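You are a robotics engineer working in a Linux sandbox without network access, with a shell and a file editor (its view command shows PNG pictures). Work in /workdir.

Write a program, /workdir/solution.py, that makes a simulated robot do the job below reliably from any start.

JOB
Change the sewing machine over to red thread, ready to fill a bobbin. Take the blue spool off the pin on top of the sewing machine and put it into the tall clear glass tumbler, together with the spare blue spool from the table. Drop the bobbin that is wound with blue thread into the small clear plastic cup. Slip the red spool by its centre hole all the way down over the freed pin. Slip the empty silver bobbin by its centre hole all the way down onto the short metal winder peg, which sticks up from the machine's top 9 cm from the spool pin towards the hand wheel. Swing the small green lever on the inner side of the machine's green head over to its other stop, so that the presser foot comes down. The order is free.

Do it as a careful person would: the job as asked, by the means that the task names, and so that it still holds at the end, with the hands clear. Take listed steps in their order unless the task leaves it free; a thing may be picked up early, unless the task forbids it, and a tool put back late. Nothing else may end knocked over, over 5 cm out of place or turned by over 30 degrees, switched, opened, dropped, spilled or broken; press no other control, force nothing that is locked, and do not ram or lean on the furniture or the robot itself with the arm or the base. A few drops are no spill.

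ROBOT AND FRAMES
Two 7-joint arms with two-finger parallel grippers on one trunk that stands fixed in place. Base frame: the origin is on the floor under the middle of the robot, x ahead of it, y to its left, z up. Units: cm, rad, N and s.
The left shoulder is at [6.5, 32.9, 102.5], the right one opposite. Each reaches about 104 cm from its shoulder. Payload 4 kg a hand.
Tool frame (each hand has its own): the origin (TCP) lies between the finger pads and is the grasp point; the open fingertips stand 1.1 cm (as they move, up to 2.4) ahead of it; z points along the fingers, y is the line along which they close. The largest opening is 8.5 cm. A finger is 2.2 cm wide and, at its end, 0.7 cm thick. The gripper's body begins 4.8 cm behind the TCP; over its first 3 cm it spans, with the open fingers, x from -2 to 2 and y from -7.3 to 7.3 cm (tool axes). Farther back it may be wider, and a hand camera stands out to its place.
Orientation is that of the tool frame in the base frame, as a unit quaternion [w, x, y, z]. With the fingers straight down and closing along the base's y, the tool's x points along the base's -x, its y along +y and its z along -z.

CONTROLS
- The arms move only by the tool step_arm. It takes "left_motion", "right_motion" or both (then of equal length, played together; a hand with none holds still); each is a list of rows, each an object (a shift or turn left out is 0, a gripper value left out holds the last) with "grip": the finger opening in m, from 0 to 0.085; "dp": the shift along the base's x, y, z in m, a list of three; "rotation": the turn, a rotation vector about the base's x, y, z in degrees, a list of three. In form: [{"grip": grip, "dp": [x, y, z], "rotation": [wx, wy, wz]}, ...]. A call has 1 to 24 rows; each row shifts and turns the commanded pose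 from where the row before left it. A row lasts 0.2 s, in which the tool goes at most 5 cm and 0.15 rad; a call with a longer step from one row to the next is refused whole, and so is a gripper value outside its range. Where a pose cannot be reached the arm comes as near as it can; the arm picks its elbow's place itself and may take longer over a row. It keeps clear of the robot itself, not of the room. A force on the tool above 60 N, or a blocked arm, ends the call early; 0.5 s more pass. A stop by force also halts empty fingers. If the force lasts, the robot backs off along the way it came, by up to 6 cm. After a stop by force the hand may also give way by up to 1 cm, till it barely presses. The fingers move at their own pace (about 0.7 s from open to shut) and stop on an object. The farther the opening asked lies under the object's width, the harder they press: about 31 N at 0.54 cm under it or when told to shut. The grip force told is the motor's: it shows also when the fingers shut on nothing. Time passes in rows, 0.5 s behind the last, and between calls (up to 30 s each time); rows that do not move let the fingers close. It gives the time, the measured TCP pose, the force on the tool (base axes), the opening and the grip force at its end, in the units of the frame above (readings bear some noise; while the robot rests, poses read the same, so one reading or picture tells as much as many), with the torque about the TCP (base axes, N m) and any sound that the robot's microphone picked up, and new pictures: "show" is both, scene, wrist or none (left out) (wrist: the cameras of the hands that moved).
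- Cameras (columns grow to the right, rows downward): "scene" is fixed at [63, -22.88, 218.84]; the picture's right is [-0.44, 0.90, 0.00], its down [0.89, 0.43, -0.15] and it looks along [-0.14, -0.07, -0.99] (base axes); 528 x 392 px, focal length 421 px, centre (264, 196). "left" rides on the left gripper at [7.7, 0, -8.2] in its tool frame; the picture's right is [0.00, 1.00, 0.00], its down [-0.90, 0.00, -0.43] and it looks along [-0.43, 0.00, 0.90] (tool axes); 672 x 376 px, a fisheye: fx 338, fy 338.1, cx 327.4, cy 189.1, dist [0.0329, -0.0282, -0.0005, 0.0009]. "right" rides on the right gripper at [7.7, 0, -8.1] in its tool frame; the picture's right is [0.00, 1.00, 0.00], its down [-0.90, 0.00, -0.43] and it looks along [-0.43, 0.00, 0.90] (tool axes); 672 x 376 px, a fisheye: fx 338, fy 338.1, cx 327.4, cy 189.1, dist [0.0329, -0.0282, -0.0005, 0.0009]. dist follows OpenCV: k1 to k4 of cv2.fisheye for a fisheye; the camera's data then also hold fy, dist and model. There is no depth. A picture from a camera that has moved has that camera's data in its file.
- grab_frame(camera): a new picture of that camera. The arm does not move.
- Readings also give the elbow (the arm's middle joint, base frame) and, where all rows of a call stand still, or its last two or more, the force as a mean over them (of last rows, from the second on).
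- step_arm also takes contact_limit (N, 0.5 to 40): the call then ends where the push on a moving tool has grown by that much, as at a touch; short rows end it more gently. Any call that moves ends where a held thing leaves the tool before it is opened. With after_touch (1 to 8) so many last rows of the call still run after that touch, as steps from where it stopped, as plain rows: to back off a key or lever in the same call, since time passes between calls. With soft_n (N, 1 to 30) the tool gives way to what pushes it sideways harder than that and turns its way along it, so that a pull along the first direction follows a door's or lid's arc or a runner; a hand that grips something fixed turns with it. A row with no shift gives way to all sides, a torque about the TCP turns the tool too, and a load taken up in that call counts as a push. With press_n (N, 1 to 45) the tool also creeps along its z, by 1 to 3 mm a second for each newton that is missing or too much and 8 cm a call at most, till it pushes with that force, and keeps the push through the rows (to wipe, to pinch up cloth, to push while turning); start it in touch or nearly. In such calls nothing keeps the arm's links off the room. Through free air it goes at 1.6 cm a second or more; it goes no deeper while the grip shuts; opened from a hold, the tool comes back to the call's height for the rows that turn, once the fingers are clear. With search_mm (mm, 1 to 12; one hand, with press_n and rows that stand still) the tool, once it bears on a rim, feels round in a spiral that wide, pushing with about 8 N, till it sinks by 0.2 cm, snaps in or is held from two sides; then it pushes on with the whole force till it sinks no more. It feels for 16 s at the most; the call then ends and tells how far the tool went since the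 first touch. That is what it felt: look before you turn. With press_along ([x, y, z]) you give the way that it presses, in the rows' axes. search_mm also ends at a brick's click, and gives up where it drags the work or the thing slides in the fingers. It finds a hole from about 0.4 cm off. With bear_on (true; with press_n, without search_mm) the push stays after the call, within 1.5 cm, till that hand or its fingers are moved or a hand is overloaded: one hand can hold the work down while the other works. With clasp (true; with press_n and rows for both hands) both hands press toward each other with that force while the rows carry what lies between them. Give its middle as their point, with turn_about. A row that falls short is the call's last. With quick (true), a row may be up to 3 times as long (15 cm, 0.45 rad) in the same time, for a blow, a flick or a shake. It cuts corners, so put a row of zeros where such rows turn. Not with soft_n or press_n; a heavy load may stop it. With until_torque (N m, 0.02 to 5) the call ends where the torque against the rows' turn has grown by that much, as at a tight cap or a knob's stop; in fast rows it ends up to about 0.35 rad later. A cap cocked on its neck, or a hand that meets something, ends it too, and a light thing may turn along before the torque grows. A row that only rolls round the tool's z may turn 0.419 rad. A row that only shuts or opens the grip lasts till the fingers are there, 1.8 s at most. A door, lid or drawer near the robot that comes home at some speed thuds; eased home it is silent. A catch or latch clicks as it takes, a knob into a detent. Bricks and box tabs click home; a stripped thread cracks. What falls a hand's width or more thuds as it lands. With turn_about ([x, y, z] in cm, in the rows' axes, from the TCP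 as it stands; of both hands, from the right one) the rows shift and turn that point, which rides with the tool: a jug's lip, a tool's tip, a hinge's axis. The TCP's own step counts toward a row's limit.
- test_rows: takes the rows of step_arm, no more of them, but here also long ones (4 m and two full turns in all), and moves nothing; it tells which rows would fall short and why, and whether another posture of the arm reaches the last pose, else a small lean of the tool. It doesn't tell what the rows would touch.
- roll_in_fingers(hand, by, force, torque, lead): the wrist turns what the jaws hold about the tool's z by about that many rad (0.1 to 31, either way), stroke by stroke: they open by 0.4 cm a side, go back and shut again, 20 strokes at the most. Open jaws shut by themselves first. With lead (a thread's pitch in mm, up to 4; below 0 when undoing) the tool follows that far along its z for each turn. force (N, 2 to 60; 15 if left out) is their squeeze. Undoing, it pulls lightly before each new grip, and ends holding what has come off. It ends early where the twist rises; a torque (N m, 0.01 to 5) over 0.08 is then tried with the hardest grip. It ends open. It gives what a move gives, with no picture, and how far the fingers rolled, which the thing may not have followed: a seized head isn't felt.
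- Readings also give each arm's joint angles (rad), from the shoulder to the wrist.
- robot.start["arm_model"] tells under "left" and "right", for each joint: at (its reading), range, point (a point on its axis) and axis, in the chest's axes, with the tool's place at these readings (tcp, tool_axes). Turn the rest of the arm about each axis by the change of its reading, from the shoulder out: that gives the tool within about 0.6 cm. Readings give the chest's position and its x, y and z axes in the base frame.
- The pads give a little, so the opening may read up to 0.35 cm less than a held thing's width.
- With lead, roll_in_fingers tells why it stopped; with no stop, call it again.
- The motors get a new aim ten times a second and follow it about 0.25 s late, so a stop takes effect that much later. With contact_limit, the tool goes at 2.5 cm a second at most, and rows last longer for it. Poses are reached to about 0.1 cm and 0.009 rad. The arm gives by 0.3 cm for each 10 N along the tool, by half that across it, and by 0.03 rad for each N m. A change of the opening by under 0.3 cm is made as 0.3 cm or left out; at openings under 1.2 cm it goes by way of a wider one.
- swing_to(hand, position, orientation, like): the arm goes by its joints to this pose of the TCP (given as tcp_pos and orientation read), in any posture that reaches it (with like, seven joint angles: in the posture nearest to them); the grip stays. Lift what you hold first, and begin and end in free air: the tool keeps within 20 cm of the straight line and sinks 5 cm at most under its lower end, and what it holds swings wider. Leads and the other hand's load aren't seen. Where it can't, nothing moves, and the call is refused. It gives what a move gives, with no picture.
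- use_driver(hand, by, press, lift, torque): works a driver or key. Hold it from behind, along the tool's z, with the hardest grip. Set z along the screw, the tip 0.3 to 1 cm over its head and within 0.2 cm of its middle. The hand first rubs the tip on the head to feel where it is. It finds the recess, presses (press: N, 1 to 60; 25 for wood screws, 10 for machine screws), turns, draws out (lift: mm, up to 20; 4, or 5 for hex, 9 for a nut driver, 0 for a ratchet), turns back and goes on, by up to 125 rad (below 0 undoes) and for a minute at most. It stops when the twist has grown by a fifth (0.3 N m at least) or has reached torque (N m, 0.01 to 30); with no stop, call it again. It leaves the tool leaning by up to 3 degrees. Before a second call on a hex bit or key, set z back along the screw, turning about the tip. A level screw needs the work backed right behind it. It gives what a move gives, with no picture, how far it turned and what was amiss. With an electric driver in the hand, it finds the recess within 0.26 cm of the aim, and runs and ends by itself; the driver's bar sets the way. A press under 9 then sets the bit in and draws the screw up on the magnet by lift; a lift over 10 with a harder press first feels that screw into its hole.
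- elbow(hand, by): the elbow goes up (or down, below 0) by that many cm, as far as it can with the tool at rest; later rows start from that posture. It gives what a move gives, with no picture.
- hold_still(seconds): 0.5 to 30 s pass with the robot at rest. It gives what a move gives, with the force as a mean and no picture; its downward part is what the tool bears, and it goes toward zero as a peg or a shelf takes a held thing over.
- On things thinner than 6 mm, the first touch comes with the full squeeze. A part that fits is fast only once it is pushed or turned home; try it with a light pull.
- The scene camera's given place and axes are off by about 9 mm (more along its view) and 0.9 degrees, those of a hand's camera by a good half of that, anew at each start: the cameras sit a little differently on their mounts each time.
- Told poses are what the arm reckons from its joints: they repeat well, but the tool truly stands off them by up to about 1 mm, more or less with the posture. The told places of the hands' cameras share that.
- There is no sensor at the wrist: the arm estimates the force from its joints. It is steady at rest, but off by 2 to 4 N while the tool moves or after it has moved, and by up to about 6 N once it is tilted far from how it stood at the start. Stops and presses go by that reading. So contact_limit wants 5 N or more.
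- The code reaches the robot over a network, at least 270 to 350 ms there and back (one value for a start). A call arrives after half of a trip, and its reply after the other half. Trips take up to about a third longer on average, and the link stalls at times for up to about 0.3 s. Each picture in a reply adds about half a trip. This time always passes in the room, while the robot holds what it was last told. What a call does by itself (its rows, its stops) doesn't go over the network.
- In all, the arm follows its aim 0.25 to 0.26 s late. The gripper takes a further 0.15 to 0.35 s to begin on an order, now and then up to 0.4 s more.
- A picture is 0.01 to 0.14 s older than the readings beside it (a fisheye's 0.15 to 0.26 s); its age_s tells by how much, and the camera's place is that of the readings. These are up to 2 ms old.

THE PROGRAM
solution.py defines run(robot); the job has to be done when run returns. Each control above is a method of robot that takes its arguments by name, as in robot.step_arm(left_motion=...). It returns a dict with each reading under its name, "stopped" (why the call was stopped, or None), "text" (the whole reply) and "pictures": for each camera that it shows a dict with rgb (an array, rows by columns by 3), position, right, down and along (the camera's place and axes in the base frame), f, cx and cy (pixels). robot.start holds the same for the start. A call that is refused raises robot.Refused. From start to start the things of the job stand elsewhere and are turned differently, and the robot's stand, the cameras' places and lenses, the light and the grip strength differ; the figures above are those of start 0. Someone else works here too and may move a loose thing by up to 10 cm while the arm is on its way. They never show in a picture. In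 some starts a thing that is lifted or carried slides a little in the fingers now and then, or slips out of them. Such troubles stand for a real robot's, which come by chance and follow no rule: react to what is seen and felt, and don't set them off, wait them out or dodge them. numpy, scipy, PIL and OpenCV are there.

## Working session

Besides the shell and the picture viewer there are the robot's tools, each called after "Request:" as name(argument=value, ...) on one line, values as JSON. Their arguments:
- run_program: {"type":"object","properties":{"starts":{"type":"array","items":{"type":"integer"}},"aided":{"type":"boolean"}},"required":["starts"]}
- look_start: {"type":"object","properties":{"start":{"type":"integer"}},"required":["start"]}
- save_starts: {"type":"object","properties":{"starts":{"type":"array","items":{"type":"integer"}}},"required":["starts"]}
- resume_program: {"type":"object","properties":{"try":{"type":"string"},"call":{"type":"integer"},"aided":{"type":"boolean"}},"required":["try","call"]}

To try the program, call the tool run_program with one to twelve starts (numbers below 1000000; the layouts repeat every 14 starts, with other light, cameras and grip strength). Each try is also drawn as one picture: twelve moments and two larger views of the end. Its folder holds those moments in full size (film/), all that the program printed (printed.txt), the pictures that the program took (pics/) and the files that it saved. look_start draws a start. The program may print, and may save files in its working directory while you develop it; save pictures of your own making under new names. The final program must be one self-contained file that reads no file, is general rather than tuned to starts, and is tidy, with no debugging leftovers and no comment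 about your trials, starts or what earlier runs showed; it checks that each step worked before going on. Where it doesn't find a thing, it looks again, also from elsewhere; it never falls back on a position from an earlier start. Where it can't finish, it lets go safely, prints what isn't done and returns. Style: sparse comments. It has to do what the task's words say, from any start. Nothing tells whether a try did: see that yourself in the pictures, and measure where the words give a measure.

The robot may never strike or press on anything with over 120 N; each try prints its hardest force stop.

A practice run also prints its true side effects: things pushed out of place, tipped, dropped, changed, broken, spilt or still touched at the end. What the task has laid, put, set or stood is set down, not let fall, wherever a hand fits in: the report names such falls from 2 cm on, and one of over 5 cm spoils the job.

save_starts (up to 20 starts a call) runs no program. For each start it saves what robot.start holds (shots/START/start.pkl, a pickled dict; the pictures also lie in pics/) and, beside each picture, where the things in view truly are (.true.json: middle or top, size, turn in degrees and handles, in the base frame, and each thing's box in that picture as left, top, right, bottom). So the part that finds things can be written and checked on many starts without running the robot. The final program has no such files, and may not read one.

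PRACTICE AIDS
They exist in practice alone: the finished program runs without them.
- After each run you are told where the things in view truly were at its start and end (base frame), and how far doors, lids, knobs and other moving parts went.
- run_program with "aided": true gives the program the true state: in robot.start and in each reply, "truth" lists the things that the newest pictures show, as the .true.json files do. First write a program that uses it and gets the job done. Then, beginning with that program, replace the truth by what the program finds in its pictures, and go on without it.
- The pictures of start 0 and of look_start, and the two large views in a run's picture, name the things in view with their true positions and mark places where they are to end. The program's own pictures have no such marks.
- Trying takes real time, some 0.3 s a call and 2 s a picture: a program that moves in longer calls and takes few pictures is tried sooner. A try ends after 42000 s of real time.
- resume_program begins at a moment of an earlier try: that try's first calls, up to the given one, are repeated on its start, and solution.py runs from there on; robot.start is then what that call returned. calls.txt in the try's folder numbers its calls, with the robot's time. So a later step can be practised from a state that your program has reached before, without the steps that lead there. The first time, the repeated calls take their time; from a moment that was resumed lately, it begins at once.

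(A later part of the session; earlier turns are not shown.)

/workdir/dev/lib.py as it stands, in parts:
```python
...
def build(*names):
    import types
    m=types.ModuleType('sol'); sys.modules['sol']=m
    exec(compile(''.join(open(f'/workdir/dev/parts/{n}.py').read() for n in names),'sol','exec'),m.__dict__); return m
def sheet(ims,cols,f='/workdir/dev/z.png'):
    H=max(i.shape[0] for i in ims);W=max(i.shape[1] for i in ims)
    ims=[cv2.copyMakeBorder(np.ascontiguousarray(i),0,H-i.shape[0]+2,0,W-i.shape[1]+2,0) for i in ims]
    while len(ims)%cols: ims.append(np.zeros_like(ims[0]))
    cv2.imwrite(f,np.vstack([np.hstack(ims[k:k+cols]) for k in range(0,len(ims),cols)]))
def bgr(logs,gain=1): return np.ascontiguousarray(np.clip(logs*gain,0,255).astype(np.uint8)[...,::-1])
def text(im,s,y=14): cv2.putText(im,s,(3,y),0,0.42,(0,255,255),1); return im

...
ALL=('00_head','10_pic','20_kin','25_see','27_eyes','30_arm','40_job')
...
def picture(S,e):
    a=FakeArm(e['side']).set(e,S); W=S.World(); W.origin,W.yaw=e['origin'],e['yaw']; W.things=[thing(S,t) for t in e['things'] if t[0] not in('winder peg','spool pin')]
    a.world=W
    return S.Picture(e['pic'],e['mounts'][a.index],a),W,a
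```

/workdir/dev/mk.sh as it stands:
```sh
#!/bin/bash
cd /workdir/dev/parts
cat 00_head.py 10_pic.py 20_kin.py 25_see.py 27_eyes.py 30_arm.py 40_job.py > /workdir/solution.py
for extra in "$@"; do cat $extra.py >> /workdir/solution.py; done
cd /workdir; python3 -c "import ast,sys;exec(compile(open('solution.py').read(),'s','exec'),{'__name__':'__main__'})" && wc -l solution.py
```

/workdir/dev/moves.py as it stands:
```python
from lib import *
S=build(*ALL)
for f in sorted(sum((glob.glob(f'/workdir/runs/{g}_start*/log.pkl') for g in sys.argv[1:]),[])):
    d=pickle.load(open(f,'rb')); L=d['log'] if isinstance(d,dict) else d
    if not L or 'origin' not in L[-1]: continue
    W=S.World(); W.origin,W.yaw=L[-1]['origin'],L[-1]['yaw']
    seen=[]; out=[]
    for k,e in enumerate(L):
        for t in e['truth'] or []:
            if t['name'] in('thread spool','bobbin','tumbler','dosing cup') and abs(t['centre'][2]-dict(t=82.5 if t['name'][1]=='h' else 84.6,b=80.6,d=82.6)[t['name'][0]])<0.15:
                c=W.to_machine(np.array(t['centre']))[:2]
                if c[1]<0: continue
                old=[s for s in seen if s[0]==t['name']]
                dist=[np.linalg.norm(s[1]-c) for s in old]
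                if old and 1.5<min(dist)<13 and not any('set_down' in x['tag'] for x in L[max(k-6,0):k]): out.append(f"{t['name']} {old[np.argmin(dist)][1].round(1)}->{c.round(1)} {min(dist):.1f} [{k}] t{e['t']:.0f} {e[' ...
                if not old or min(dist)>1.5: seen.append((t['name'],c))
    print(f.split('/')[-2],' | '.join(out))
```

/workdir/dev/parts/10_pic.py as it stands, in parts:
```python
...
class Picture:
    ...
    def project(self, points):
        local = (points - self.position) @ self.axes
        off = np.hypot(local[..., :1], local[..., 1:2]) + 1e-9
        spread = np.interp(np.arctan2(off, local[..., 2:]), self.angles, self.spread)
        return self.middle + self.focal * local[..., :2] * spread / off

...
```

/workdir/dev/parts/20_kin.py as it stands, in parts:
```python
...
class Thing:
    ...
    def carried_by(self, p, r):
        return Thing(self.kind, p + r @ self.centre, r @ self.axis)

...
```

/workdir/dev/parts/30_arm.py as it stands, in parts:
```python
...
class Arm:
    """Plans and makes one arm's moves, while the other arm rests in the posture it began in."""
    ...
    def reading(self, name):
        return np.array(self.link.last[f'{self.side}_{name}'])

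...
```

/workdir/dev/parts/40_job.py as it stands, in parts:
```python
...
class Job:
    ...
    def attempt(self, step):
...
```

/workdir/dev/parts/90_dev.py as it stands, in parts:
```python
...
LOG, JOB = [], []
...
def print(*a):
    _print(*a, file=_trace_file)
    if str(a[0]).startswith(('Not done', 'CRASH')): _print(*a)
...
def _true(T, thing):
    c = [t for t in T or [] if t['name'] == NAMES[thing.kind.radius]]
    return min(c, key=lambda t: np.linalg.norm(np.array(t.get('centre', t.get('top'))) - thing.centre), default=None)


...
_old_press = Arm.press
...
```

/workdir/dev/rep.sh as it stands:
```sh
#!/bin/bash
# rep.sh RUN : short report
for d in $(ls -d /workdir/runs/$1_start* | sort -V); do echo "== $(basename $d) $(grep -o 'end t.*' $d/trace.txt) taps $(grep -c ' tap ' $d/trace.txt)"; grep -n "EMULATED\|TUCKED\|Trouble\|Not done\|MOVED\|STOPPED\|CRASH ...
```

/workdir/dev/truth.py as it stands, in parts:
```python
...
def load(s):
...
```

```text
truly, at the start (base frame, cm): thread spool middle [46.0, 77.1, 111.5], turned -135.0 degrees; tumbler middle [13.9, 66.4, 84.6], turned 39.0 degrees; thread spool middle [8.3, 75.0, 82.5], turned -147.0 degrees; bobbin middle [4.7, 84.6, 80.6], turned -107.0 degrees; dosing cup middle [-1.8, 75.0, 82.6], turned 14.0 degrees; thread spool middle [24.5, 56.7, 82.5], turned 173.0 degrees; spool pin top [46.0, 77.1, 109.1], turned -45.0 degrees; bobbin middle [16.8, 56.4, 80.6], turned 165.0 degrees; bobbin winder top [50.6, 69.6, 109.4], turned -45.0 degrees; presser foot lever middle [31.4, 80.5, 97.7], turned to 50.0 degrees (shut 0.0, open 50.0); sewing machine run button middle [26.3, 84.2, 98.5], slid to -0.0 (shut 0.0, open 0.3); bobbin winder slider middle [46.2, 69.9, 109.8], slid to 0.0 (shut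 0.0, open 2.0); sewing machine speed dial middle [45.5, 63.2, 99.0], turned to 55.0 degrees (shut 0.0, open 110.0); bobbin cover middle [26.7, 84.0, 87.6], slid to 0.0 (shut 0.0, open 3.6); sewing machine middle [35.2, 79.0, 96.7], turned -45.0 degrees; bobbin winder spindle middle [50.6, 69.6, 109.7], turned to 0.0 degrees (shut 0.0, open 360.0)
truly, at the end (base frame, cm): thread spool middle [12.4, 66.8, 83.7], turned -27.0 degrees; tumbler middle [13.9, 66.4, 84.6], turned 39.0 degrees; thread spool middle [15.3, 66.0, 83.7], turned -136.0 degrees; bobbin middle [-1.2, 75.5, 81.3], turned -141.0 degrees; dosing cup middle [-1.8, 75.0, 82.6], turned 14.0 degrees; thread spool middle [45.9, 77.1, 111.5], turned 123.0 degrees; spool pin top [46.0, 77.1, 109.1], turned -45.0 degrees; bobbin middle [50.6, 69.7, 110.0], turned 105.0 degrees; bobbin winder top [50.6, 69.7, 109.4], turned -48.0 degrees; presser foot lever middle [31.5, 80.6, 96.0], turned to -0.0 degrees (shut 0.0, open 50.0); sewing machine run button middle [26.3, 84.2, 98.5], slid to -0.0 (shut 0.0, open 0.3); bobbin winder slider middle [46.2, 69.9, 109.8], slid to 0.0 (shut 0.0, open 2.0); sewing machine speed dial middle [45.5, 63.2, 99.0], turned to 55.0 degrees (shut 0.0, open 110.0); bobbin cover middle [26.7, 84.0, 87.6], slid to 0.0 (shut 0.0, open 3.6); sewing machine middle [35.2, 79.0, 96.7], turned -45.0 degrees; bobbin winder spindle middle [50.6, 69.7, 109.7], turned to -3.4 degrees (shut 0.0, open 360.0)
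truly, parts that move: presser foot lever turns from 0 (shut) to 50 (open) degrees: 50 at the start, -0 to 50 on the way, -0 at the end; sewing machine run button slides from 0 (shut) to 3 (open) mm: -0 at the start, -0 to -0 on the way, -0 at the end; bobbin winder slider slides from 0 (shut) to 20 (open) mm: 0 at the start, 0 to 0 on the way, 0 at the end; sewing machine speed dial turns from 0 (shut) to 110 (open) degrees: 55 at the start, 55 to 55 on the way, 55 at the end; bobbin cover slides from 0 (shut) to 36 (open) mm: 0 at the start, 0 to 0 on the way, 0 at the end; bobbin winder spindle turns from 0 (shut) to 360 (open) degrees: 0 at the start, -3.4 to 0.2 on the way, -3.4 at the end; sewing machine hand wheel turns from 0 (shut) to 360 (open) degrees: -0 at the start, -0 to -0 on the way, -0 at the end; sewing machine power switch turns from 0 (shut) to 50 (open) degrees: -0 at the start, -0 to -0 on the way, -0 at the end

start 59: the program ran to its end; ended at 361 s after 205 calls; force stops 0; side effects: none; picture: runs/030_start59/film.png
truly, at the start (base frame, cm): thread spool middle [27.0, -87.0, 111.5], turned 90.0 degrees; tumbler middle [39.8, -59.8, 84.6], turned -176.0 degrees; thread spool middle [56.9, -56.0, 82.5], turned -73.0 degrees; bobbin middle [63.3, -66.1, 80.6], turned 96.0 degrees; dosing cup middle [65.4, -59.0, 82.6], turned 169.0 degrees; thread spool middle [19.8, -51.7, 82.5], turned 80.0 degrees; spool pin top [27.0, -87.0, 109.1], turned 180.0 degrees; bobbin middle [36.2, -52.8, 80.6], turned -55.0 degrees; bobbin winder top [18.5, -85.0, 109.4], turned 180.0 degrees; presser foot lever middle [39.7, -79.1, 97.7], turned to 50.0 degrees (shut 0.0, open 50.0)
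truly, at the end (base frame, cm): thread spool middle [41.1, -58.8, 83.7], turned 171.0 degrees; tumbler middle [39.8, -59.8, 84.6], turned -176.0 degrees; thread spool middle [38.5, -60.8, 83.7], turned -87.0 degrees; bobbin middle [65.5, -58.6, 81.0], turned 75.0 degrees; dosing cup middle [65.4, -59.0, 82.6], turned 169.0 degrees; thread spool middle [27.0, -87.0, 111.5], turned 12.0 degrees; spool pin top [27.0, -87.0, 109.1], turned -180.0 degrees; bobbin middle [18.5, -85.0, 110.0], turned -60.0 degrees; bobbin winder top [18.5, -85.0, 109.4], turned -178.0 degrees; presser foot lever middle [39.7, -79.2, 96.0], turned to -0.0 degrees (shut 0.0, open 50.0)
truly, parts that move: presser foot lever turns from 0 (shut) to 50 (open) degrees: 50 at the start, -0 to 50 on the way, -0 at the end; bobbin winder spindle turns from 0 (shut) to 360 (open) degrees: 0 at the start, 0 to 3.5 on the way, 2.3 at the end; bobbin winder slider slides from 0 (shut) to 20 (open) mm: 0 at the start, 0 to 0 on the way, 0 at the end; sewing machine hand wheel turns from 0 (shut) to 360 (open) degrees: -0 at the start, -0 to -0 on the way, 0 at the end; sewing machine speed dial turns from 0 (shut) to 110 (open) degrees: 55 at the start, 55 to 55 on the way, 55 at the end; sewing machine run button slides from 0 (shut) to 3 (open) mm: -0 at the start, -0 to -0 on the way, -0 at the end; sewing machine power switch turns from 0 (shut) to 50 (open) degrees: -0 at the start, -0 to -0 on the way, -0 at the end; bobbin cover slides from 0 (shut) to 36 (open) mm: 0 at the start, 0 to 0 on the way, 0 at the end
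```

```bash
cd /workdir/dev; ./rep.sh 030; python3 moves.py 030; cat > e7.py <<'E'
from lib import *
ims=[]
S=build(*ALL)
for r in sys.argv[1:]:
  for f in sorted(glob.glob(f'../runs/{r}*/log.pkl')):
    L=pickle.load(open(f,'rb'))['log']
    for k,e in enumerate(L):
        if 'drop_bobbin.verify' in e['tag']:
            e['pic']['rgb']=cv2.imdecode(e['pic']['png'],1); P,W,a=picture(S,e)
            cup=[t for t in W.things if t.kind.name=='cup'][0]
            near=[np.array(t['centre'])-cup.foot for t in e['truth'] or [] if t['name']=='bobbin']
            print(f[8:20],k,[n for n in near if np.linalg.norm(n)<9])
            u=P.project(cup.centre).astype(int); im=cv2.copyMakeBorder(bgr(P.rgb),70,70,70,70,0)[u[1]:u[1]+140,u[0]:u[0]+140]
            ims.append(text(cv2.resize(im,None,fx=1.3,fy=1.3),f[8:20]))
sheet(ims,6)
E
python3 e7.py 030; awk '/^mount_bobbin/,/^drop_bobbin/' ../runs/030_start49/trace.txt | cut -c1-170 | tail -n +8
```

```text
== 030_start48 end t 365.8 taps 4
71:   STOPPED stopped in row 7 (left hand): the held thing left the tool; the commanded pose is now the measured one t 161.8
72:Trouble: the red spool left the fingers
74:lose red spool t 161.8
== 030_start49 end t 355.3 taps 12
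== 030_start50 end t 366.6 taps 7
== 030_start51 end t 382.0 taps 10
== 030_start52 end t 414.2 taps 4
20:   MOVED tumbler [6.05 0.56 0.  ]
53:shift_aside blue spool   t 118.5
== 030_start53 end t 370.3 taps 4
== 030_start54 end t 351.9 taps 7
26:   STOPPED stopped in row 9 (right hand): the held thing left the tool; the commanded pose is now the measured one t 62.0
27:   SOUND heard: thud t 62.0
28:Trouble: the blue spool left the fingers
30:lose blue spool t 62.0
== 030_start55 end t 387.5 taps 6
== 030_start59 end t 361.0 taps 8
== 030_start105 end t 341.2 taps 5
== 030_start119 end t 348.0 taps 7
== 030_start125 end t 382.9 taps 4
030_start105 
030_start119 
030_start125 
030_start48 
030_start49 thread spool [25.2 28.1]->[19.8 25.2] 6.1 [10] t47 pick.approach | thread spool [19.8 25.2]->[16.4 23.3] 4.0 [11] t51 search.view
030_start50 thread spool [28.1 29. ]->[24.2 37.2] 9.1 [12] t54 pick.approach
030_start51 bobbin [ 4.  29.8]->[ 1.8 34.3] 5.0 [34] t237 pick.approach
030_start52 tumbler [12.5 29.3]->[17.2 25.5] 6.0 [10] t44 search.view
030_start53 
030_start54 
030_start55 
030_start59 thread spool [30. 31.]->[25.4 33.3] 5.1 [11] t47 pick.approach
030_start105 43 [array([0.65, 0.54, 1.3 ])]
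030_start119 43 [array([-0.21, -0.23,  1.  ])]
030_start125 49 [array([ 1.  , -0.35,  1.3 ])]
030_start48/ 49 [array([ 0.04, -0.27,  1.  ])]
030_start49/ 46 [array([ 0.24, -0.14,  1.  ])]
030_start50/ 49 [array([ 0.82, -0.03,  1.3 ])]
030_start51/ 50 [array([0.17, 0.12, 1.  ])]
030_start52/ 54 [array([0.32, 1.06, 1.  ])]
030_start53/ 49 [array([ 0.16, -1.2 ,  1.3 ])]
030_start54/ 48 [array([-0.28, -0.47,  1.3 ])]
030_start55/ 47 [array([-1.17,  0.32,  1.3 ])]
030_start59/ 47 [array([0.12, 0.39, 1.  ])]
    load[35] [-0.8   0.02  2.13] pitch 45.0 change [-0.    0.02  0.  ] -0.0 op 1.81 err [-0.09 -0.   -0.03] tilt 0 believed 0
    reach left az -30 q [ 0.07  0.55  0.54  1.11  0.51  1.45 -1.48] cpu0.3
    load[36] [-1.   -0.06  1.93] pitch 45.0 change [-0.2  -0.08 -0.2 ] -0.0 op 1.81 err [ 0.02 -0.02  0.16] tilt 3 believed 0
  [36] t239 mount_bobbin.thread.approach l cpu0.5: winder_peg[-0.1  0. ] yaw 44.8
    load[37] [-0.97 -0.01  1.95] pitch 45.0 change [0.02 0.05 0.02] 0.0 op 1.81 err [-0.05  0.01  0.15] tilt 3 believed 0
  [37] t241 mount_bobbin.thread.approach l cpu0.5:  yaw 44.8
find_hole [ -8.92   2.21 113.89]  t 242.7
      tap [0.19 0.01 0.69] [0.9 0.7 0. ]
    creep True left [-0.01  0.02  0.99] lag [-0.02  0.02  0.26] F [0.5 0.2 5.2] cpu0.0
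      tap [-0.01 -0.01  0.09] [0.  0.9 5.6]
      tap [0.04 0.02 0.09] [1.5 1.3 4.2]
      tap [-0.   -0.    0.09] [1.8 0.9 4.6]
      tap [-0.03 -0.04  0.09] [0.1 2.6 4.1]
      tap [-0.06  0.1   0.11] [0.8 0.9 4.6]
      tap [ 0.05 -0.12  0.06] [1.4 0.1 2.9]
      tap [0.08 0.03 0.08] [ 0.9 -0.3  3.3]
      tap [-0.03  0.08  0.11] [2.  2.  5.6]
      tap [ 0.02 -0.05 -0.09] [0.8 1.5 3. ]
      push 110.94 [-0.04  0.01  0.24] [0.4 1.7 4.4]
      push 110.57 [-0.04  0.01  0.25] [-0.2  2.4  3.8]
      push 110.17 [-0.04  0.03  0.23] [0.8 2.9 5. ]
      push 109.83 [-0.05  0.01  0.26] [1.4 2.1 4.9]
      push 109.56 [-0.03  0.03  0.37] [0.6 1.6 5.9]
      push 109.55 [-0.03  0.03  0.74] [ 0.4  0.2 11. ]
    creep True left [-0.03  0.03  4.15] lag [-0.03  0.03  0.74] F [ 0.4  0.2 11. ] cpu0.0
    load[38] [-0.99 -0.02  1.93] pitch 45.0 change [-0.02 -0.   -0.02] 0.0 op 1.81 err [-0.04  0.06  0.12] tilt 2 believed 0
    let_go (array([ 50.6 ,  69.56, 109.54]), 2.64) cpu0.0
    reach left az -30 q [ 0.36  0.65  0.6   1.14  0.73  1.58 -1.72] cpu0.1
  [39] t294 thread.verify.view l cpu0.4:  yaw 44.8
    is_seated True cpu0.0
    verify True cpu0.6
drop_bobbin t 293.6
```

View /workdir/dev/z.png

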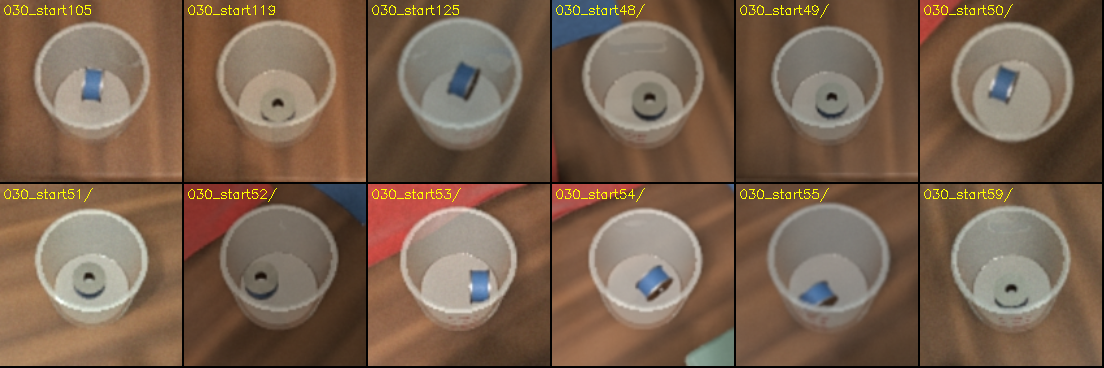

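```bash
cd /workdir/dev; cat > parts/t_spin.py <<'E'


_press2 = Arm.press
def _press3(self, *a, **k):
    r = _old_press(self, *a, **k)
    if self.load:
        T = self.link.robot.grab_frame(camera=self.side).get('truth') or []
        s = [t['now'] for t in T if 'spindle' in t['name']] or [t['yaw'] for t in T if t['name'] == 'bobbin winder']
        held = self.load.carried_by(*self.pose); u = _true(T, held)
        print('      spin', s, 'foot', held.foot - JOB[0].peg.top, 'lag', r - self.aim[0], self.reading('wrist_force'), u and (u['tilt'], u['yaw']), 't', self.link.last['t'])
    return r
Arm.press = _press3
def _work(self):
    self.attempt(self.survey); self.attempt(self.mount_bobbin); return []
Job.work = _work
E
./mk.sh 90_dev t_spin
```

```text
1920 solution.py
```

Request:
run_program(starts=[49,40,28,43], aided=true)

```text
start 49: the program ran to its end; ended at 60 s after 28 calls; force stops 0; side effects: none; picture: runs/031_start49/film.png
truly, at the start (base frame, cm): thread spool middle [46.0, 77.1, 111.5], turned -135.0 degrees; tumbler middle [13.9, 66.4, 84.6], turned 39.0 degrees; thread spool middle [8.3, 75.0, 82.5], turned -147.0 degrees; bobbin middle [4.7, 84.6, 80.6], turned -107.0 degrees; dosing cup middle [-1.8, 75.0, 82.6], turned 14.0 degrees; thread spool middle [24.5, 56.7, 82.5], turned 173.0 degrees; spool pin top [46.0, 77.1, 109.1], turned -45.0 degrees; bobbin middle [16.8, 56.4, 80.6], turned 165.0 degrees; bobbin winder top [50.6, 69.6, 109.4], turned -45.0 degrees; presser foot lever middle [31.4, 80.5, 97.7], turned to 50.0 degrees (shut 0.0, open 50.0); sewing machine run button middle [26.3, 84.2, 98.5], slid to -0.0 (shut 0.0, open 0.3); bobbin winder slider middle [46.2, 69.9, 109.8], slid to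 0.0 (shut 0.0, open 2.0); sewing machine speed dial middle [45.5, 63.2, 99.0], turned to 55.0 degrees (shut 0.0, open 110.0); bobbin cover middle [26.7, 84.0, 87.6], slid to 0.0 (shut 0.0, open 3.6); sewing machine middle [35.2, 79.0, 96.7], turned -45.0 degrees; bobbin winder spindle middle [50.6, 69.6, 109.7], turned to 0.0 degrees (shut 0.0, open 360.0)
truly, at the end (base frame, cm): thread spool middle [46.0, 77.1, 111.5], turned -135.0 degrees; tumbler middle [13.9, 66.4, 84.6], turned 39.0 degrees; thread spool middle [8.3, 75.0, 82.5], turned -147.0 degrees; bobbin middle [4.7, 84.6, 80.6], turned -107.0 degrees; dosing cup middle [-1.8, 75.0, 82.6], turned 14.0 degrees; spool pin top [46.0, 77.1, 109.1], turned -45.0 degrees; bobbin middle [42.3, 46.7, 80.6], turned 160.0 degrees; bobbin winder top [50.6, 69.6, 109.4], turned -45.0 degrees; presser foot lever middle [31.4, 80.5, 97.7], turned to 50.0 degrees (shut 0.0, open 50.0); bobbin winder slider middle [46.2, 69.9, 109.8], slid to 0.0 (shut 0.0, open 2.0); bobbin winder spindle middle [50.6, 69.6, 109.7], turned to 0.0 degrees (shut 0.0, open 360.0); sewing machine speed dial middle [45.5, 63.2, 99.0], turned to 55.0 degrees (shut 0.0, open 110.0); sewing machine hand wheel middle [56.9, 63.3, 102.5], turned to -0.0 degrees (shut 0.0, open 360.0); sewing machine power switch middle [47.7, 61.1, 90.5], turned to -0.0 degrees (shut 0.0, open 50.0); sewing machine middle [35.2, 79.0, 96.7], turned -45.0 degrees; thimble middle [38.9, 38.9, 81.0], turned -135.0 degrees
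truly, parts that move: presser foot lever turns from 0 (shut) to 50 (open) degrees: 50 at the start, 50 to 50 on the way, 50 at the end; sewing machine run button slides from 0 (shut) to 3 (open) mm: -0 at the start, -0 to -0 on the way, -0 at the end; bobbin winder slider slides from 0 (shut) to 20 (open) mm: 0 at the start, 0 to 0 on the way, 0 at the end; sewing machine speed dial turns from 0 (shut) to 110 (open) degrees: 55 at the start, 55 to 55 on the way, 55 at the end; bobbin cover slides from 0 (shut) to 36 (open) mm: 0 at the start, 0 to 0 on the way, 0 at the end; bobbin winder spindle turns from 0 (shut) to 360 (open) degrees: 0 at the start, 0 to 0 on the way, 0 at the end; sewing machine hand wheel turns from 0 (shut) to 360 (open) degrees: -0 at the start, -0 to -0 on the way, -0 at the end; sewing machine power switch turns from 0 (shut) to 50 (open) degrees: -0 at the start, -0 to -0 on the way, -0 at the end

start 40: the program ran to its end; ended at 126 s after 88 calls; force stops 0; side effects: none; picture: runs/031_start40/film.png
truly, at the start (base frame, cm): thread spool middle [47.0, -57.0, 111.5], turned 90.0 degrees; tumbler middle [60.5, -25.3, 84.6], turned 138.0 degrees; thread spool middle [74.6, -29.0, 82.5], turned -88.0 degrees; bobbin middle [78.9, -32.8, 80.6], turned 112.0 degrees; dosing cup middle [86.8, -39.4, 82.6], turned 63.0 degrees; thread spool middle [40.7, -26.5, 82.5], turned -130.0 degrees; spool pin top [47.0, -57.0, 109.1], turned 180.0 degrees; bobbin middle [49.0, -33.7, 80.6], turned 115.0 degrees; bobbin winder top [38.5, -55.0, 109.4], turned 180.0 degrees; presser foot lever middle [59.7, -49.1, 97.7], turned to 50.0 degrees (shut 0.0, open 50.0); sewing machine hand wheel middle [29.6, -55.0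, 102.5], turned to -0.0 degrees (shut 0.0, open 360.0); sewing machine plug middle [25.0, -83.7, 100.0], turned -180.0 degrees; bobbin winder spindle middle [38.5, -55.0, 109.7], turned to 0.0 degrees (shut 0.0, open 360.0); bobbin winder slider middle [41.8, -52.1, 109.8], slid to 0.0 (shut 0.0, open 2.0); sewing machine speed dial middle [37.5, -46.9, 99.0], turned to 55.0 degrees (shut 0.0, open 110.0); sewing machine cord middle [28.2, -76.4, 84.1]
truly, at the end (base frame, cm): thread spool middle [47.0, -57.0, 111.5], turned 90.0 degrees; tumbler middle [60.5, -25.3, 84.6], turned 138.0 degrees; thread spool middle [74.6, -29.0, 82.5], turned -88.0 degrees; bobbin middle [78.9, -32.8, 80.6], turned 112.0 degrees; dosing cup middle [86.8, -39.4, 82.6], turned 63.0 degrees; thread spool middle [40.7, -26.5, 82.5], turned -130.0 degrees; spool pin top [47.0, -57.0, 109.1], turned -180.0 degrees; bobbin middle [38.5, -55.0, 110.0], turned 122.0 degrees; bobbin winder top [38.5, -55.0, 109.4], turned -149.0 degrees; presser foot lever middle [59.7, -49.1, 97.7], turned to 49.7 degrees (shut 0.0, open 50.0); bobbin winder slider middle [41.8, -52.1, 109.8], slid to 0.0 (shut 0.0, open 2.0); bobbin winder spindle middle [38.5, -55.0, 109.7], turned to 30.8 degrees (shut 0.0, open 360.0); sewing machine speed dial middle [37.5, -46.9, 99.0], turned to 55.0 degrees (shut 0.0, open 110.0); sewing machine hand wheel middle [29.6, -55.0, 102.5], turned to 0.0 degrees (shut 0.0, open 360.0); sewing machine middle [56.0, -50.8, 96.7], turned -180.0 degrees; sewing machine run button middle [66.0, -48.1, 98.5], slid to -0.0 (shut 0.0, open 0.3)
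truly, parts that move: presser foot lever turns from 0 (shut) to 50 (open) degrees: 50 at the start, 49.7 to 50 on the way, 49.7 at the end; sewing machine hand wheel turns from 0 (shut) to 360 (open) degrees: -0 at the start, -0 to -0 on the way, 0 at the end; bobbin winder spindle turns from 0 (shut) to 360 (open) degrees: 0 at the start, 0 to 30.9 on the way, 30.8 at the end; bobbin winder slider slides from 0 (shut) to 20 (open) mm: 0 at the start, 0 to 0 on the way, 0 at the end; sewing machine speed dial turns from 0 (shut) to 110 (open) degrees: 55 at the start, 55 to 55 on the way, 55 at the end; sewing machine power switch turns from 0 (shut) to 50 (open) degrees: -0 at the start, -0 to -0 on the way, -0 at the end; needle drawer slides from 0 (shut) to 336 (open) mm: 0 at the start, 0 to 0 on the way, 0 at the end; sewing machine run button slides from 0 (shut) to 3 (open) mm: -0 at the start, -0 to -0 on the way, -0 at the end

start 28: the program ran to its end; ended at 152 s after 99 calls; force stops 0; side effects: none; picture: runs/031_start28/film.png
truly, at the start (base frame, cm): thread spool middle [52.0, -52.0, 111.5], turned 90.0 degrees; tumbler middle [88.9, -18.0, 84.6], turned 84.0 degrees; thread spool middle [78.2, -22.9, 82.5], turned -9.0 degrees; bobbin middle [85.1, -26.9, 80.6], turned -78.0 degrees; dosing cup middle [93.6, -37.4, 82.6], turned -104.0 degrees; thread spool middle [46.3, -19.3, 82.5], turned 103.0 degrees; spool pin top [52.0, -52.0, 109.1], turned 180.0 degrees; bobbin middle [57.9, -20.8, 80.6], turned 95.0 degrees; bobbin winder top [43.5, -50.0, 109.4], turned 180.0 degrees; presser foot lever middle [64.7, -44.1, 97.7], turned to 50.0 degrees (shut 0.0, open 50.0); sewing machine hand wheel middle [34.6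, -50.0, 102.5], turned to -0.0 degrees (shut 0.0, open 360.0); bobbin winder spindle middle [43.5, -50.0, 109.7], turned to 0.0 degrees (shut 0.0, open 360.0); sewing machine cord middle [33.2, -71.4, 84.1]; bobbin winder slider middle [46.8, -47.1, 109.8], slid to 0.0 (shut 0.0, open 2.0); sewing machine speed dial middle [42.5, -41.9, 99.0], turned to 55.0 degrees (shut 0.0, open 110.0); sewing machine power switch middle [39.5, -41.9, 90.5], turned to -0.0 degrees (shut 0.0, open 50.0)
truly, at the end (base frame, cm): thread spool middle [52.0, -52.0, 111.5], turned 90.0 degrees; tumbler middle [88.9, -18.0, 84.6], turned 84.0 degrees; thread spool middle [78.2, -22.9, 82.5], turned -9.0 degrees; bobbin middle [85.1, -26.9, 80.6], turned -78.0 degrees; dosing cup middle [93.6, -37.4, 82.6], turned -104.0 degrees; thread spool middle [46.3, -19.3, 82.5], turned 103.0 degrees; spool pin top [52.0, -52.0, 109.1], turned -180.0 degrees; bobbin middle [43.5, -50.0, 110.0], turned 45.0 degrees; bobbin winder top [43.5, -50.0, 109.4], turned -118.0 degrees; presser foot lever middle [64.7, -44.1, 97.7], turned to 49.5 degrees (shut 0.0, open 50.0); bobbin winder slider middle [46.8, -47.1, 109.8], slid to 0.0 (shut 0.0, open 2.0); bobbin winder spindle middle [43.5, -50.0, 109.7], turned to 62.2 degrees (shut 0.0, open 360.0); sewing machine speed dial middle [42.5, -41.9, 99.0], turned to 55.0 degrees (shut 0.0, open 110.0); sewing machine hand wheel middle [34.6, -50.0, 102.5], turned to 0.0 degrees (shut 0.0, open 360.0); sewing machine power switch middle [39.5, -41.9, 90.5], turned to -0.0 degrees (shut 0.0, open 50.0); sewing machine middle [61.0, -45.8, 96.7], turned -180.0 degrees
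truly, parts that move: presser foot lever turns from 0 (shut) to 50 (open) degrees: 50 at the start, 49.5 to 50 on the way, 49.5 at the end; sewing machine hand wheel turns from 0 (shut) to 360 (open) degrees: -0 at the start, -0 to -0 on the way, 0 at the end; bobbin winder spindle turns from 0 (shut) to 360 (open) degrees: 0 at the start, -0.1 to 62.5 on the way, 62.2 at the end; bobbin winder slider slides from 0 (shut) to 20 (open) mm: 0 at the start, 0 to 0 on the way, 0 at the end; sewing machine speed dial turns from 0 (shut) to 110 (open) degrees: 55 at the start, 55 to 55 on the way, 55 at the end; sewing machine power switch turns from 0 (shut) to 50 (open) degrees: -0 at the start, -0 to -0 on the way, -0 at the end; needle drawer slides from 0 (shut) to 336 (open) mm: 0 at the start, 0 to 0 on the way, 0 at the end; sewing machine run button slides from 0 (shut) to 3 (open) mm: -0 at the start, -0 to -0 on the way, -0 at the end

start 43: the program ran to its end; ended at 113 s after 81 calls; force stops 0; side effects: none; picture: runs/031_start43/film.png
truly, at the start (base frame, cm): thread spool middle [80.6, -42.4, 111.5], turned 135.0 degrees; tumbler middle [64.6, -8.3, 84.6], turned 132.0 degrees; thread spool middle [78.8, -4.8, 82.5], turned 161.0 degrees; bobbin middle [88.4, -3.5, 80.6], turned 135.0 degrees; dosing cup middle [84.5, 3.5, 82.6], turned 65.0 degrees; thread spool middle [54.7, -18.6, 82.5], turned -88.0 degrees; spool pin top [80.6, -42.4, 109.1], turned -135.0 degrees; bobbin middle [61.6, -15.8, 80.6], turned -40.0 degrees; bobbin winder top [73.2, -47.0, 109.4], turned -135.0 degrees; presser foot lever middle [84.0, -27.8, 97.7], turned to 50.0 degrees (shut 0.0, open 50.0); thimble middle [42.4, -35.4, 81.0],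 turned 135.0 degrees; sewing machine speed dial middle [66.7, -42.0, 99.0], turned to 55.0 degrees (shut 0.0, open 110.0); sewing machine power switch middle [64.6, -44.1, 90.5], turned to -0.0 degrees (shut 0.0, open 50.0); sewing machine hand wheel middle [66.9, -53.3, 102.5], turned to -0.0 degrees (shut 0.0, open 360.0); bobbin winder slider middle [73.5, -42.6, 109.8], slid to 0.0 (shut 0.0, open 2.0); bobbin winder spindle middle [73.2, -47.0, 109.7], turned to 0.0 degrees (shut 0.0, open 360.0)
truly, at the end (base frame, cm): thread spool middle [80.6, -42.4, 111.5], turned 135.0 degrees; tumbler middle [64.6, -8.3, 84.6], turned 132.0 degrees; thread spool middle [78.8, -4.8, 82.5], turned 161.0 degrees; bobbin middle [88.4, -3.5, 80.6], turned 135.0 degrees; dosing cup middle [84.5, 3.5, 82.6], turned 65.0 degrees; thread spool middle [54.7, -18.6, 82.5], turned -88.0 degrees; spool pin top [80.6, -42.4, 109.1], turned -135.0 degrees; bobbin middle [73.2, -47.0, 110.0], turned -104.0 degrees; bobbin winder top [73.2, -47.0, 109.4], turned -135.0 degrees; presser foot lever middle [84.0, -27.8, 97.7], turned to 49.6 degrees (shut 0.0, open 50.0); bobbin winder spindle middle [73.2, -47.0, 109.7], turned to 0.4 degrees (shut 0.0, open 360.0); sewing machine hand wheel middle [66.9, -53.3, 102.5], turned to -0.0 degrees (shut 0.0, open 360.0); bobbin winder slider middle [73.5, -42.6, 109.8], slid to 0.0 (shut 0.0, open 2.0); sewing machine speed dial middle [66.7, -42.0, 99.0], turned to 55.0 degrees (shut 0.0, open 110.0); sewing machine power switch middle [64.6, -44.1, 90.5], turned to -0.0 degrees (shut 0.0, open 50.0); sewing machine middle [82.6, -31.6, 96.7], turned -135.0 degrees
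truly, parts that move: presser foot lever turns from 0 (shut) to 50 (open) degrees: 50 at the start, 49.6 to 50 on the way, 49.6 at the end; sewing machine speed dial turns from 0 (shut) to 110 (open) degrees: 55 at the start, 55 to 55 on the way, 55 at the end; sewing machine power switch turns from 0 (shut) to 50 (open) degrees: -0 at the start, -0 to -0 on the way, -0 at the end; sewing machine hand wheel turns from 0 (shut) to 360 (open) degrees: -0 at the start, -0 to -0 on the way, -0 at the end; bobbin winder slider slides from 0 (shut) to 20 (open) mm: 0 at the start, 0 to 0 on the way, 0 at the end; bobbin winder spindle turns from 0 (shut) to 360 (open) degrees: 0 at the start, -0.3 to 1.3 on the way, 0.4 at the end; sewing machine run button slides from 0 (shut) to 3 (open) mm: -0 at the start, -0 to -0 on the way, -0 at the end; bobbin cover slides from 0 (shut) to 36 (open) mm: 0 at the start, 0 to 0 on the way, 0 at the end
```

```bash
cd /workdir/runs; for d in 031_*; do echo == $d; grep "spin\|Trouble" $d/trace.txt | cut -c7-140; done
```

```text
== 031_start28
spin [0.0] foot [ 0.13 -0.02  2.57] lag [-0.04 -0.01  0.02] [-1.2  1.6  1.2] (1, 46.0) t 68.5
spin [0.0] foot [ 0.14 -0.02  2.4 ] lag [-0.03 -0.01 -0.  ] [-1.6  1.4  1.5] (1, 46.0) t 70.2
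spin [0.0] foot [ 0.16 -0.02  2.26] lag [-0.01 -0.01 -0.  ] [-2.   0.7  1.6] (1, 46.0) t 72.0
spin [0.0] foot [0.17 0.   2.11] lag [-0.    0.01 -0.  ] [-1.5  1.5  0.8] (1, 46.0) t 73.7
spin [0.0] foot [0.18 0.01 1.94] lag [ 0.01  0.02 -0.03] [-1.7  1.1  0.3] (1, 46.0) t 75.5
spin [0.0] foot [ 0.18 -0.02  1.82] lag [ 0.01 -0.01 -0.  ] [-2.3  0.9  0.6] (1, 46.0) t 77.2
spin [-0.1] foot [ 0.19 -0.01  1.8 ] lag [ 0.02 -0.    0.12] [-2.1  0.7  3.2] (1, 46.0) t 79.0
spin [-0.1] foot [ 0.19 -0.02  1.8 ] lag [ 0.02 -0.    0.27] [-3.2  0.9  8.2] (1, 46.0) t 80.7
spin [-0.1] foot [ 0.2  -0.01  1.79] lag [0.03 0.01 0.4 ] [-3.6  1.  10.6] (1, 46.0) t 82.5
spin [8.4] foot [ 0.05 -0.03  1.79] lag [ 0.06 -0.01  0.4 ] [-2.6  2.2  7.9] (1, 46.0) t 86.0
spin [13.5] foot [ 0.   -0.02  1.79] lag [ 0.05 -0.    0.4 ] [-3.1  1.8  9.8] (1, 46.0) t 89.5
spin [20.5] foot [ 0.   -0.01  1.79] lag [ 0.07 -0.01  0.4 ] [-1.9  0.   8.2] (1, 46.0) t 93.0
spin [26.0] foot [-0.06 -0.04  1.79] lag [0.04 0.01 0.4 ] [-3.3  1.5  8.6] (1, 46.0) t 96.6
spin [26.4] foot [0.01 0.02 1.78] lag [ 0.05 -0.02  0.39] [-2.6 -0.3  9.4] (1, 46.0) t 100.1
spin [26.2] foot [-0.03 -0.1   1.8 ] lag [ 0.01 -0.03  0.41] [-2.6  0.8  7.6] (1, 46.0) t 103.7
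spin [25.8] foot [-0.1   0.03  1.79] lag [-0.01 -0.01  0.4 ] [-4.1  1.1  9. ] (1, 46.0) t 107.2
spin [25.4] foot [ 0.05 -0.06  1.81] lag [ 0.04 -0.    0.42] [-2.7 -0.3  9.4] (1, 46.0) t 110.7
spin [26.0] foot [0.1  0.07 1.8 ] lag [0.06 0.02 0.41] [-2.2  0.6  8.9] (1, 46.0) t 114.3
spin [39.0] foot [-0.01  0.04  1.79] lag [ 0.06 -0.    0.4 ] [-0.1 -0.2  9.2] (1, 46.0) t 117.8
spin [37.1] foot [ 0.02 -0.03  1.8 ] lag [-0.   -0.05  0.41] [-3.2  0.6  9. ] (1, 46.0) t 121.3
spin [46.8] foot [0.06 0.02 1.8 ] lag [ 0.03 -0.02  0.41] [-4.6  1.1  9.9] (1, 46.0) t 124.9
spin [46.9] foot [ 0.04 -0.09  1.79] lag [ 0.04 -0.02  0.4 ] [-4.5  1.3  9.1] (1, 46.0) t 128.4
spin [62.3] foot [-0.05  0.07  1.52] lag [0.05 0.01 0.13] [-1.8  2.5  3.6] (1, 46.0) t 131.9
spin [62.5] foot [-0.06  0.07  1.26] lag [0.03 0.01 0.25] [-0.7  2.5  5.7] (1, 46.0) t 133.9
spin [62.5] foot [-0.05  0.08  0.8 ] lag [0.04 0.02 0.18] [-1.7  2.   5.9] (1, 46.0) t 135.8
spin [62.5] foot [-0.09  0.06  0.47] lag [-0.    0.01  0.23] [-0.9  2.   6.3] (1, 46.0) t 137.7
spin [62.5] foot [-0.05  0.07  0.11] lag [0.05 0.02 0.26] [-1.3  2.3  5.9] (1, 46.0) t 139.6
spin [62.4] foot [-0.03  0.07  0.  ] lag [0.06 0.02 0.53] [-3.   2.7 13. ] (1, 46.0) t 141.6
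spin [62.1] foot [-0.03  0.06 -0.02] lag [0.05 0.02 0.9 ] [-4.9  3.1 22.3] (0, 45.0) t 143.5
spin [62.2] foot [-0.05  0.   -0.  ] lag [ 0.06 -0.    0.02] [-0.6  1.9  1.2] (1, 46.0) t 146.0
== 031_start40
spin [0.0] foot [ 0.17 -0.03  2.58] lag [-0.01 -0.03  0.03] [-2.3  0.1  0.2] (0, 101.0) t 75.8
spin [0.0] foot [ 0.19 -0.05  2.42] lag [ 0.02 -0.05  0.02] [-2.  -0.4  0. ] (0, 101.0) t 77.4
spin [0.0] foot [ 0.18 -0.03  2.28] lag [ 0.01 -0.03  0.02] [-1.7 -0.7  0.4] (0, 101.0) t 79.1
spin [0.0] foot [ 0.18 -0.05  2.11] lag [ 0.01 -0.05 -0.  ] [-1.7 -0.5  0.3] (0, 101.0) t 80.8
spin [0.0] foot [ 0.18 -0.03  1.96] lag [ 0.01 -0.03 -0.01] [-1.2 -0.3  0.6] (0, 101.0) t 82.4
spin [0.0] foot [ 0.21 -0.04  1.83] lag [ 0.04 -0.04  0.01] [-1.5  0.   0.7] (0, 101.0) t 84.1
spin [0.0] foot [ 0.21 -0.05  1.79] lag [ 0.04 -0.04  0.11] [-1.4 -0.3  2.6] (0, 101.0) t 85.7
spin [-0.0] foot [ 0.21 -0.04  1.79] lag [ 0.04 -0.03  0.26] [-1.8  0.   6.2] (0, 101.0) t 87.4
spin [0.0] foot [ 0.22 -0.05  1.78] lag [ 0.05 -0.03  0.39] [-1.8  0.3 10.8] (0, 101.0) t 89.1
spin [-0.0] foot [-0.01  0.04  1.78] lag [0.01 0.04 0.39] [-2.4  0.3 10.1] (0, 101.0) t 92.6
spin [0.8] foot [ 0.04 -0.08  1.78] lag [ 0.06 -0.03  0.39] [-1.3  0.3 10. ] (0, 101.0) t 96.1
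spin [8.5] foot [-0.07 -0.02  1.78] lag [-0.02  0.01  0.39] [-0.7  0.8 10.1] (0, 101.0) t 99.6
spin [8.9] foot [-0.05 -0.    1.78] lag [-0.05  0.01  0.39] [-1.3  1.7  9.1] (0, 101.0) t 103.1
spin [9.6] foot [0.05 0.01 1.59] lag [0.02 0.02 0.2 ] [-2.  -0.4  4.3] (0, 101.0) t 106.5
spin [9.6] foot [0.06 0.01 1.36] lag [0.03 0.03 0.36] [-2.4  0.4  9. ] (0, 101.0) t 108.4
spin [9.7] foot [ 0.05 -0.02  1.05] lag [0.02 0.   0.43] [-1.5  1.2 10.8] (0, 101.0) t 110.2
spin [9.6] foot [ 0.06 -0.01  0.66] lag [0.03 0.01 0.42] [-1.8  0.6 10.2] (0, 101.0) t 112.1
spin [9.6] foot [ 0.09 -0.01  0.32] lag [0.06 0.01 0.47] [-1.2  0.3  9.4] (0, 101.0) t 113.9
spin [9.8] foot [ 0.06  0.01 -0.05] lag [0.03 0.03 0.49] [-1.7  0.2 12.7] (0, 102.0) t 115.8
spin [30.9] foot [ 0.08  0.01 -0.19] lag [0.05 0.03 0.73] [-2.4  0.6 18.6] (0, 122.0) t 117.7
spin [30.9] foot [-0.01 -0.04 -0.19] lag [ 0.05  0.02 -0.  ] [-1.2 -1.5  1.2] (0, 122.0) t 120.1
== 031_start43
spin [0.0] foot [ 0.13 -0.01  2.56] lag [-0.04 -0.01  0.01] [-2.5  0.2  2.2] (3, -103.0) t 59.4
spin [0.0] foot [0.11 0.02 2.41] lag [-0.05  0.02  0.01] [-2.6 -0.1  2.5] (3, -103.0) t 61.2
spin [0.0] foot [0.13 0.01 2.29] lag [-0.03  0.01  0.03] [-2.  -0.2  2.7] (3, -103.0) t 63.1
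spin [0.0] foot [ 0.12 -0.02  2.08] lag [-0.04 -0.02 -0.03] [-2.3 -0.2  2.4] (3, -103.0) t 64.9
spin [0.0] foot [ 0.13 -0.01  2.  ] lag [-0.03 -0.01  0.03] [-2.  -0.2  2. ] (3, -103.0) t 66.7
spin [-0.0] foot [0.14 0.03 1.92] lag [-0.03  0.03  0.1 ] [-1.7  0.   2.9] (3, -103.0) t 68.6
spin [-0.0] foot [0.13 0.03 1.81] lag [-0.04  0.03  0.13] [-0.9  0.2  4.2] (3, -103.0) t 70.4
spin [-0.1] foot [0.13 0.06 1.75] lag [-0.04  0.07  0.22] [-0.7  0.1  5.7] (3, -103.0) t 72.2
spin [-0.1] foot [0.15 0.06 1.73] lag [-0.02  0.06  0.35] [-2.2  0.8  6.4] (3, -103.0) t 74.1
spin [-0.3] foot [0.05 0.01 2.  ] lag [0.02 0.03 0.61] [-1.4  0.5  8.2] (3, -103.0) t 77.8
spin [1.3] foot [0.14 0.03 1.71] lag [-0.01 -0.    0.33] [-1.8 -0.2  6.6] (3, -103.0) t 81.5
spin [1.3] foot [0.14 0.04 1.62] lag [-0.01  0.01  0.62] [-2.1 -0.2  8.4] (3, -103.0) t 83.6
spin [1.3] foot [0.14 0.02 1.25] lag [-0.02 -0.    0.63] [-1.9 -1.   9.5] (3, -103.0) t 85.7
spin [1.3] foot [ 0.14 -0.01  0.92] lag [-0.02 -0.03  0.68] [-1.8  0.1  9.4] (3, -103.0) t 87.7
spin [1.3] foot [ 0.13 -0.    0.45] lag [-0.03 -0.03  0.6 ] [-2.2  0.5  9.5] (3, -103.0) t 89.7
spin [1.2] foot [ 0.14 -0.    0.24] lag [-0.02 -0.03  0.77] [-1.8 -0.2 10.4] (2, -103.0) t 91.9
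spin [1.0] foot [ 0.15 -0.01  0.23] lag [-0.03 -0.03  1.15] [-2.5 -0.4 14. ] (2, -104.0) t 94.0
spin [0.7] foot [0.05 0.02 0.2 ] lag [-0.04 -0.03  1.5 ] [-3.3 -0.8 18.2] (2, -104.0) t 96.7
spin [0.5] foot [0.05 0.   0.19] lag [-0.06 -0.04  1.88] [-3.5 -0.9 22.2] (1, -104.0) t 98.7
spin [0.4] foot [0.07 0.01 0.16] lag [-0.08 -0.04  2.23] [-4.3 -0.8 25.2] (1, -104.0) t 101.4
spin [0.2] foot [0.09 0.   0.14] lag [-0.08 -0.04  2.6 ] [-5.1 -0.9 29.6] (0, -104.0) t 103.5
spin [0.4] foot [ 0.05 -0.    0.18] lag [-0.01 -0.06  0.05] [-1.4  0.1  2.6] (2, -104.0) t 107.0
== 031_start49
e: the empty bobbin left the fingers
```

```bash
cd /workdir/runs; tail -8 031_start49/trace.txt | cut -c1-200; tail -8 031_start49/calls.txt | cut -c1-220; echo; sed -n 24,42p 030_start54/trace.txt | cut -c1-170; sed -n 69,84p 030_start48/trace.txt | cut -c1-170; cat ../dev/parts/t_slip.py
```

```text
    load[11] [-0.54  0.06  2.19] pitch 30.0 change [0.03 0.06 0.02] 0.0 op 1.99 err [-0.01  0.01  0.03] tilt 0 believed 0
   STOPPED stopped in row 17 (left hand): the held thing left the tool; the commanded pose is now the measured one t 56.7
   SOUND heard: thud t 56.7
Trouble: the empty bobbin left the fingers
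recover t 56.7
lose empty bobbin t 56.7
mounts [[ 0.45  0.51 -3.08  0.53 -0.41  0.07]
 [-0.    0.    0.   -0.    0.    0.  ]] end t 59.5
21 44.5 s grab_frame
22 47.5 s step_arm
23 49.1 s step_arm
24 49.4 s grab_frame
25 52.3 s step_arm
26 56.7 s step_arm
27 57.7 s step_arm
28 59.5 s step_arm

    feel False left [-0.01  0.03  0.04] cpu0.0
    load[12] [-1.27  0.1   3.78] pitch 20.0 change [0.07 0.1  0.02] 0.0 op 3.0 err [-0.03 -0.12  0.04] tilt 0 believed 0
   STOPPED stopped in row 9 (right hand): the held thing left the tool; the commanded pose is now the measured one t 62.0
   SOUND heard: thud t 62.0
Trouble: the blue spool left the fingers
recover t 62.0
lose blue spool t 62.0
stow blue spool t 64.9
    reach right az -61 q [-2.   -1.39 -1.48  1.04 -0.59  1.32 -1.17] cpu0.1
  [13] t68 stow.search.view r cpu0.3: tumbler[0.01 0.  ] cup[-0.03 -0.04] red_spool[-0.1  -0.06] blue_bobbin[ 0.02 -0.05] empty_bobbin[ 0.02 -0.03] blue_spool[-0.01 -0.  
    choose ([('r', 20), ('r', 10), ('r', 29), ('r', 36), ('r', 43), ('r', 52)], ('right', 20)) cpu0.8
pick blue spool right tilt20 t 67.6
    reach right az -51 q [-2.54 -1.07 -1.84  0.91 -0.83  1.4  -0.6 ] cpu0.3
  [14] t74 fetch.pick.approach r cpu0.6: blue_bobbin[ 0.   -0.04] empty_bobbin[-0.01 -0.03] blue_spool[-0.02 -0.01] yaw 0.9
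  [15] t76 fetch.pick.approach r cpu0.6: blue_bobbin[ 0.   -0.09] blue_spool[-0.04 -0.05] yaw 0.9
    feel False left [ 0.03  0.02 -0.01] cpu0.0
    load[16] [-1.34  0.08  3.76] pitch 20.0 change [-0.01  0.08 -0.  ] 0.0 op 2.76 err [ 0.   -0.08 -0.01] tilt 0 believed 0
    reach right az -76 q [-2.3  -0.96 -1.72  1.18 -0.78  1.56 -0.98] cpu0.2
    load[17] [-1.38  0.08  3.74] pitch 20.0 change [-0.04 -0.01 -0.01] -0.0 op 2.76 err [-0.11 -0.05 -0.04] tilt 8 believed 8
    feel False left [ 0.06 -0.05  0.01] cpu0.0
    load[26] [-0.87  0.01  1.81] pitch 45.0 change [-0.02  0.01 -0.02] -0.0 op 2.69 err [-0.12 -0.14 -0.01] tilt 0 believed 0
   STOPPED stopped in row 7 (left hand): the held thing left the tool; the commanded pose is now the measured one t 161.8
Trouble: the red spool left the fingers
recover t 161.8
lose red spool t 161.8
mount_spool t 164.6
    reach left az -165 q [-0.76  0.77 -0.1   1.45 -0.79  1.46  2.3 ] cpu0.1
  [27] t167 locate.search.view l cpu0.6: tumbler[-0.05 -0.11] empty_bobbin[-0.02 -0.16] red_spool[-0.   -0.23] yaw 44.9
    choose ([('l', 45)], ('left', 45)) cpu0.2
pick red spool left tilt45 t 166.6
    reach left az 165 q [-0.39  0.94 -0.15  0.99 -0.53  1.66  2.17] cpu0.3
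  [28] t171 fetch.pick.approach l cpu0.5: empty_bobbin[-0.01 -0.11] red_spool[ 0.   -0.13] yaw 44.9
  [29] t174 fetch.pick.approach l cpu0.5: red_spool[-0.06 -0.11] yaw 44.9
    feel False left [ 0.   -0.02 -0.  ] cpu0.0
    load[30] [-0.82 -0.02  1.85] pitch 45.0 change [ 0.02 -0.02  0.02] 0.0 op 2.79 err [-0.05 -0.15  0.03] tilt 0 believed 0

_SLIP = dict(left=None, done=set(), rng=None)
_pick0 = Job.pick
def _pick(self, thing, arm, grasp):
    if _SLIP['rng'] is None: _SLIP['rng'] = np.random.default_rng(int(abs(self.world.origin[0]) * 1e4))
    rng = _SLIP['rng']; _SLIP['left'] = None
    if thing not in _SLIP['done'] and rng.random() < 0.75: _SLIP['left'] = int(rng.integers(3, 14))
    _SLIP['done'].add(thing)
    return _pick0(self, thing, arm, grasp)
Job.pick = _pick
_play0 = Arm.play
def _play(self, rows, **limits):
    n = _SLIP['left']
    if self.load and n is not None and not limits:
        if n < len(rows) and n < 22:
            _SLIP['left'] = None
            rows = [dict(r) for r in rows[:n + 2]]; rows[max(n - 1, 0)]['grip'] = (self.opening + 0.9) / 100
            self.link.call('step_arm', **{f'{self.side}_motion': rows}); self.grip(0); self.aim = self.pose
            print('EMULATED SLIP', self.load.kind.name, self.world.to_machine(self.pose[0]), 'op', self.opening)
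            return _play0(self, [])
        _SLIP['left'] = max(n - len(rows), 1)
    return _play0(self, rows, **limits)
Arm.play = _play
```

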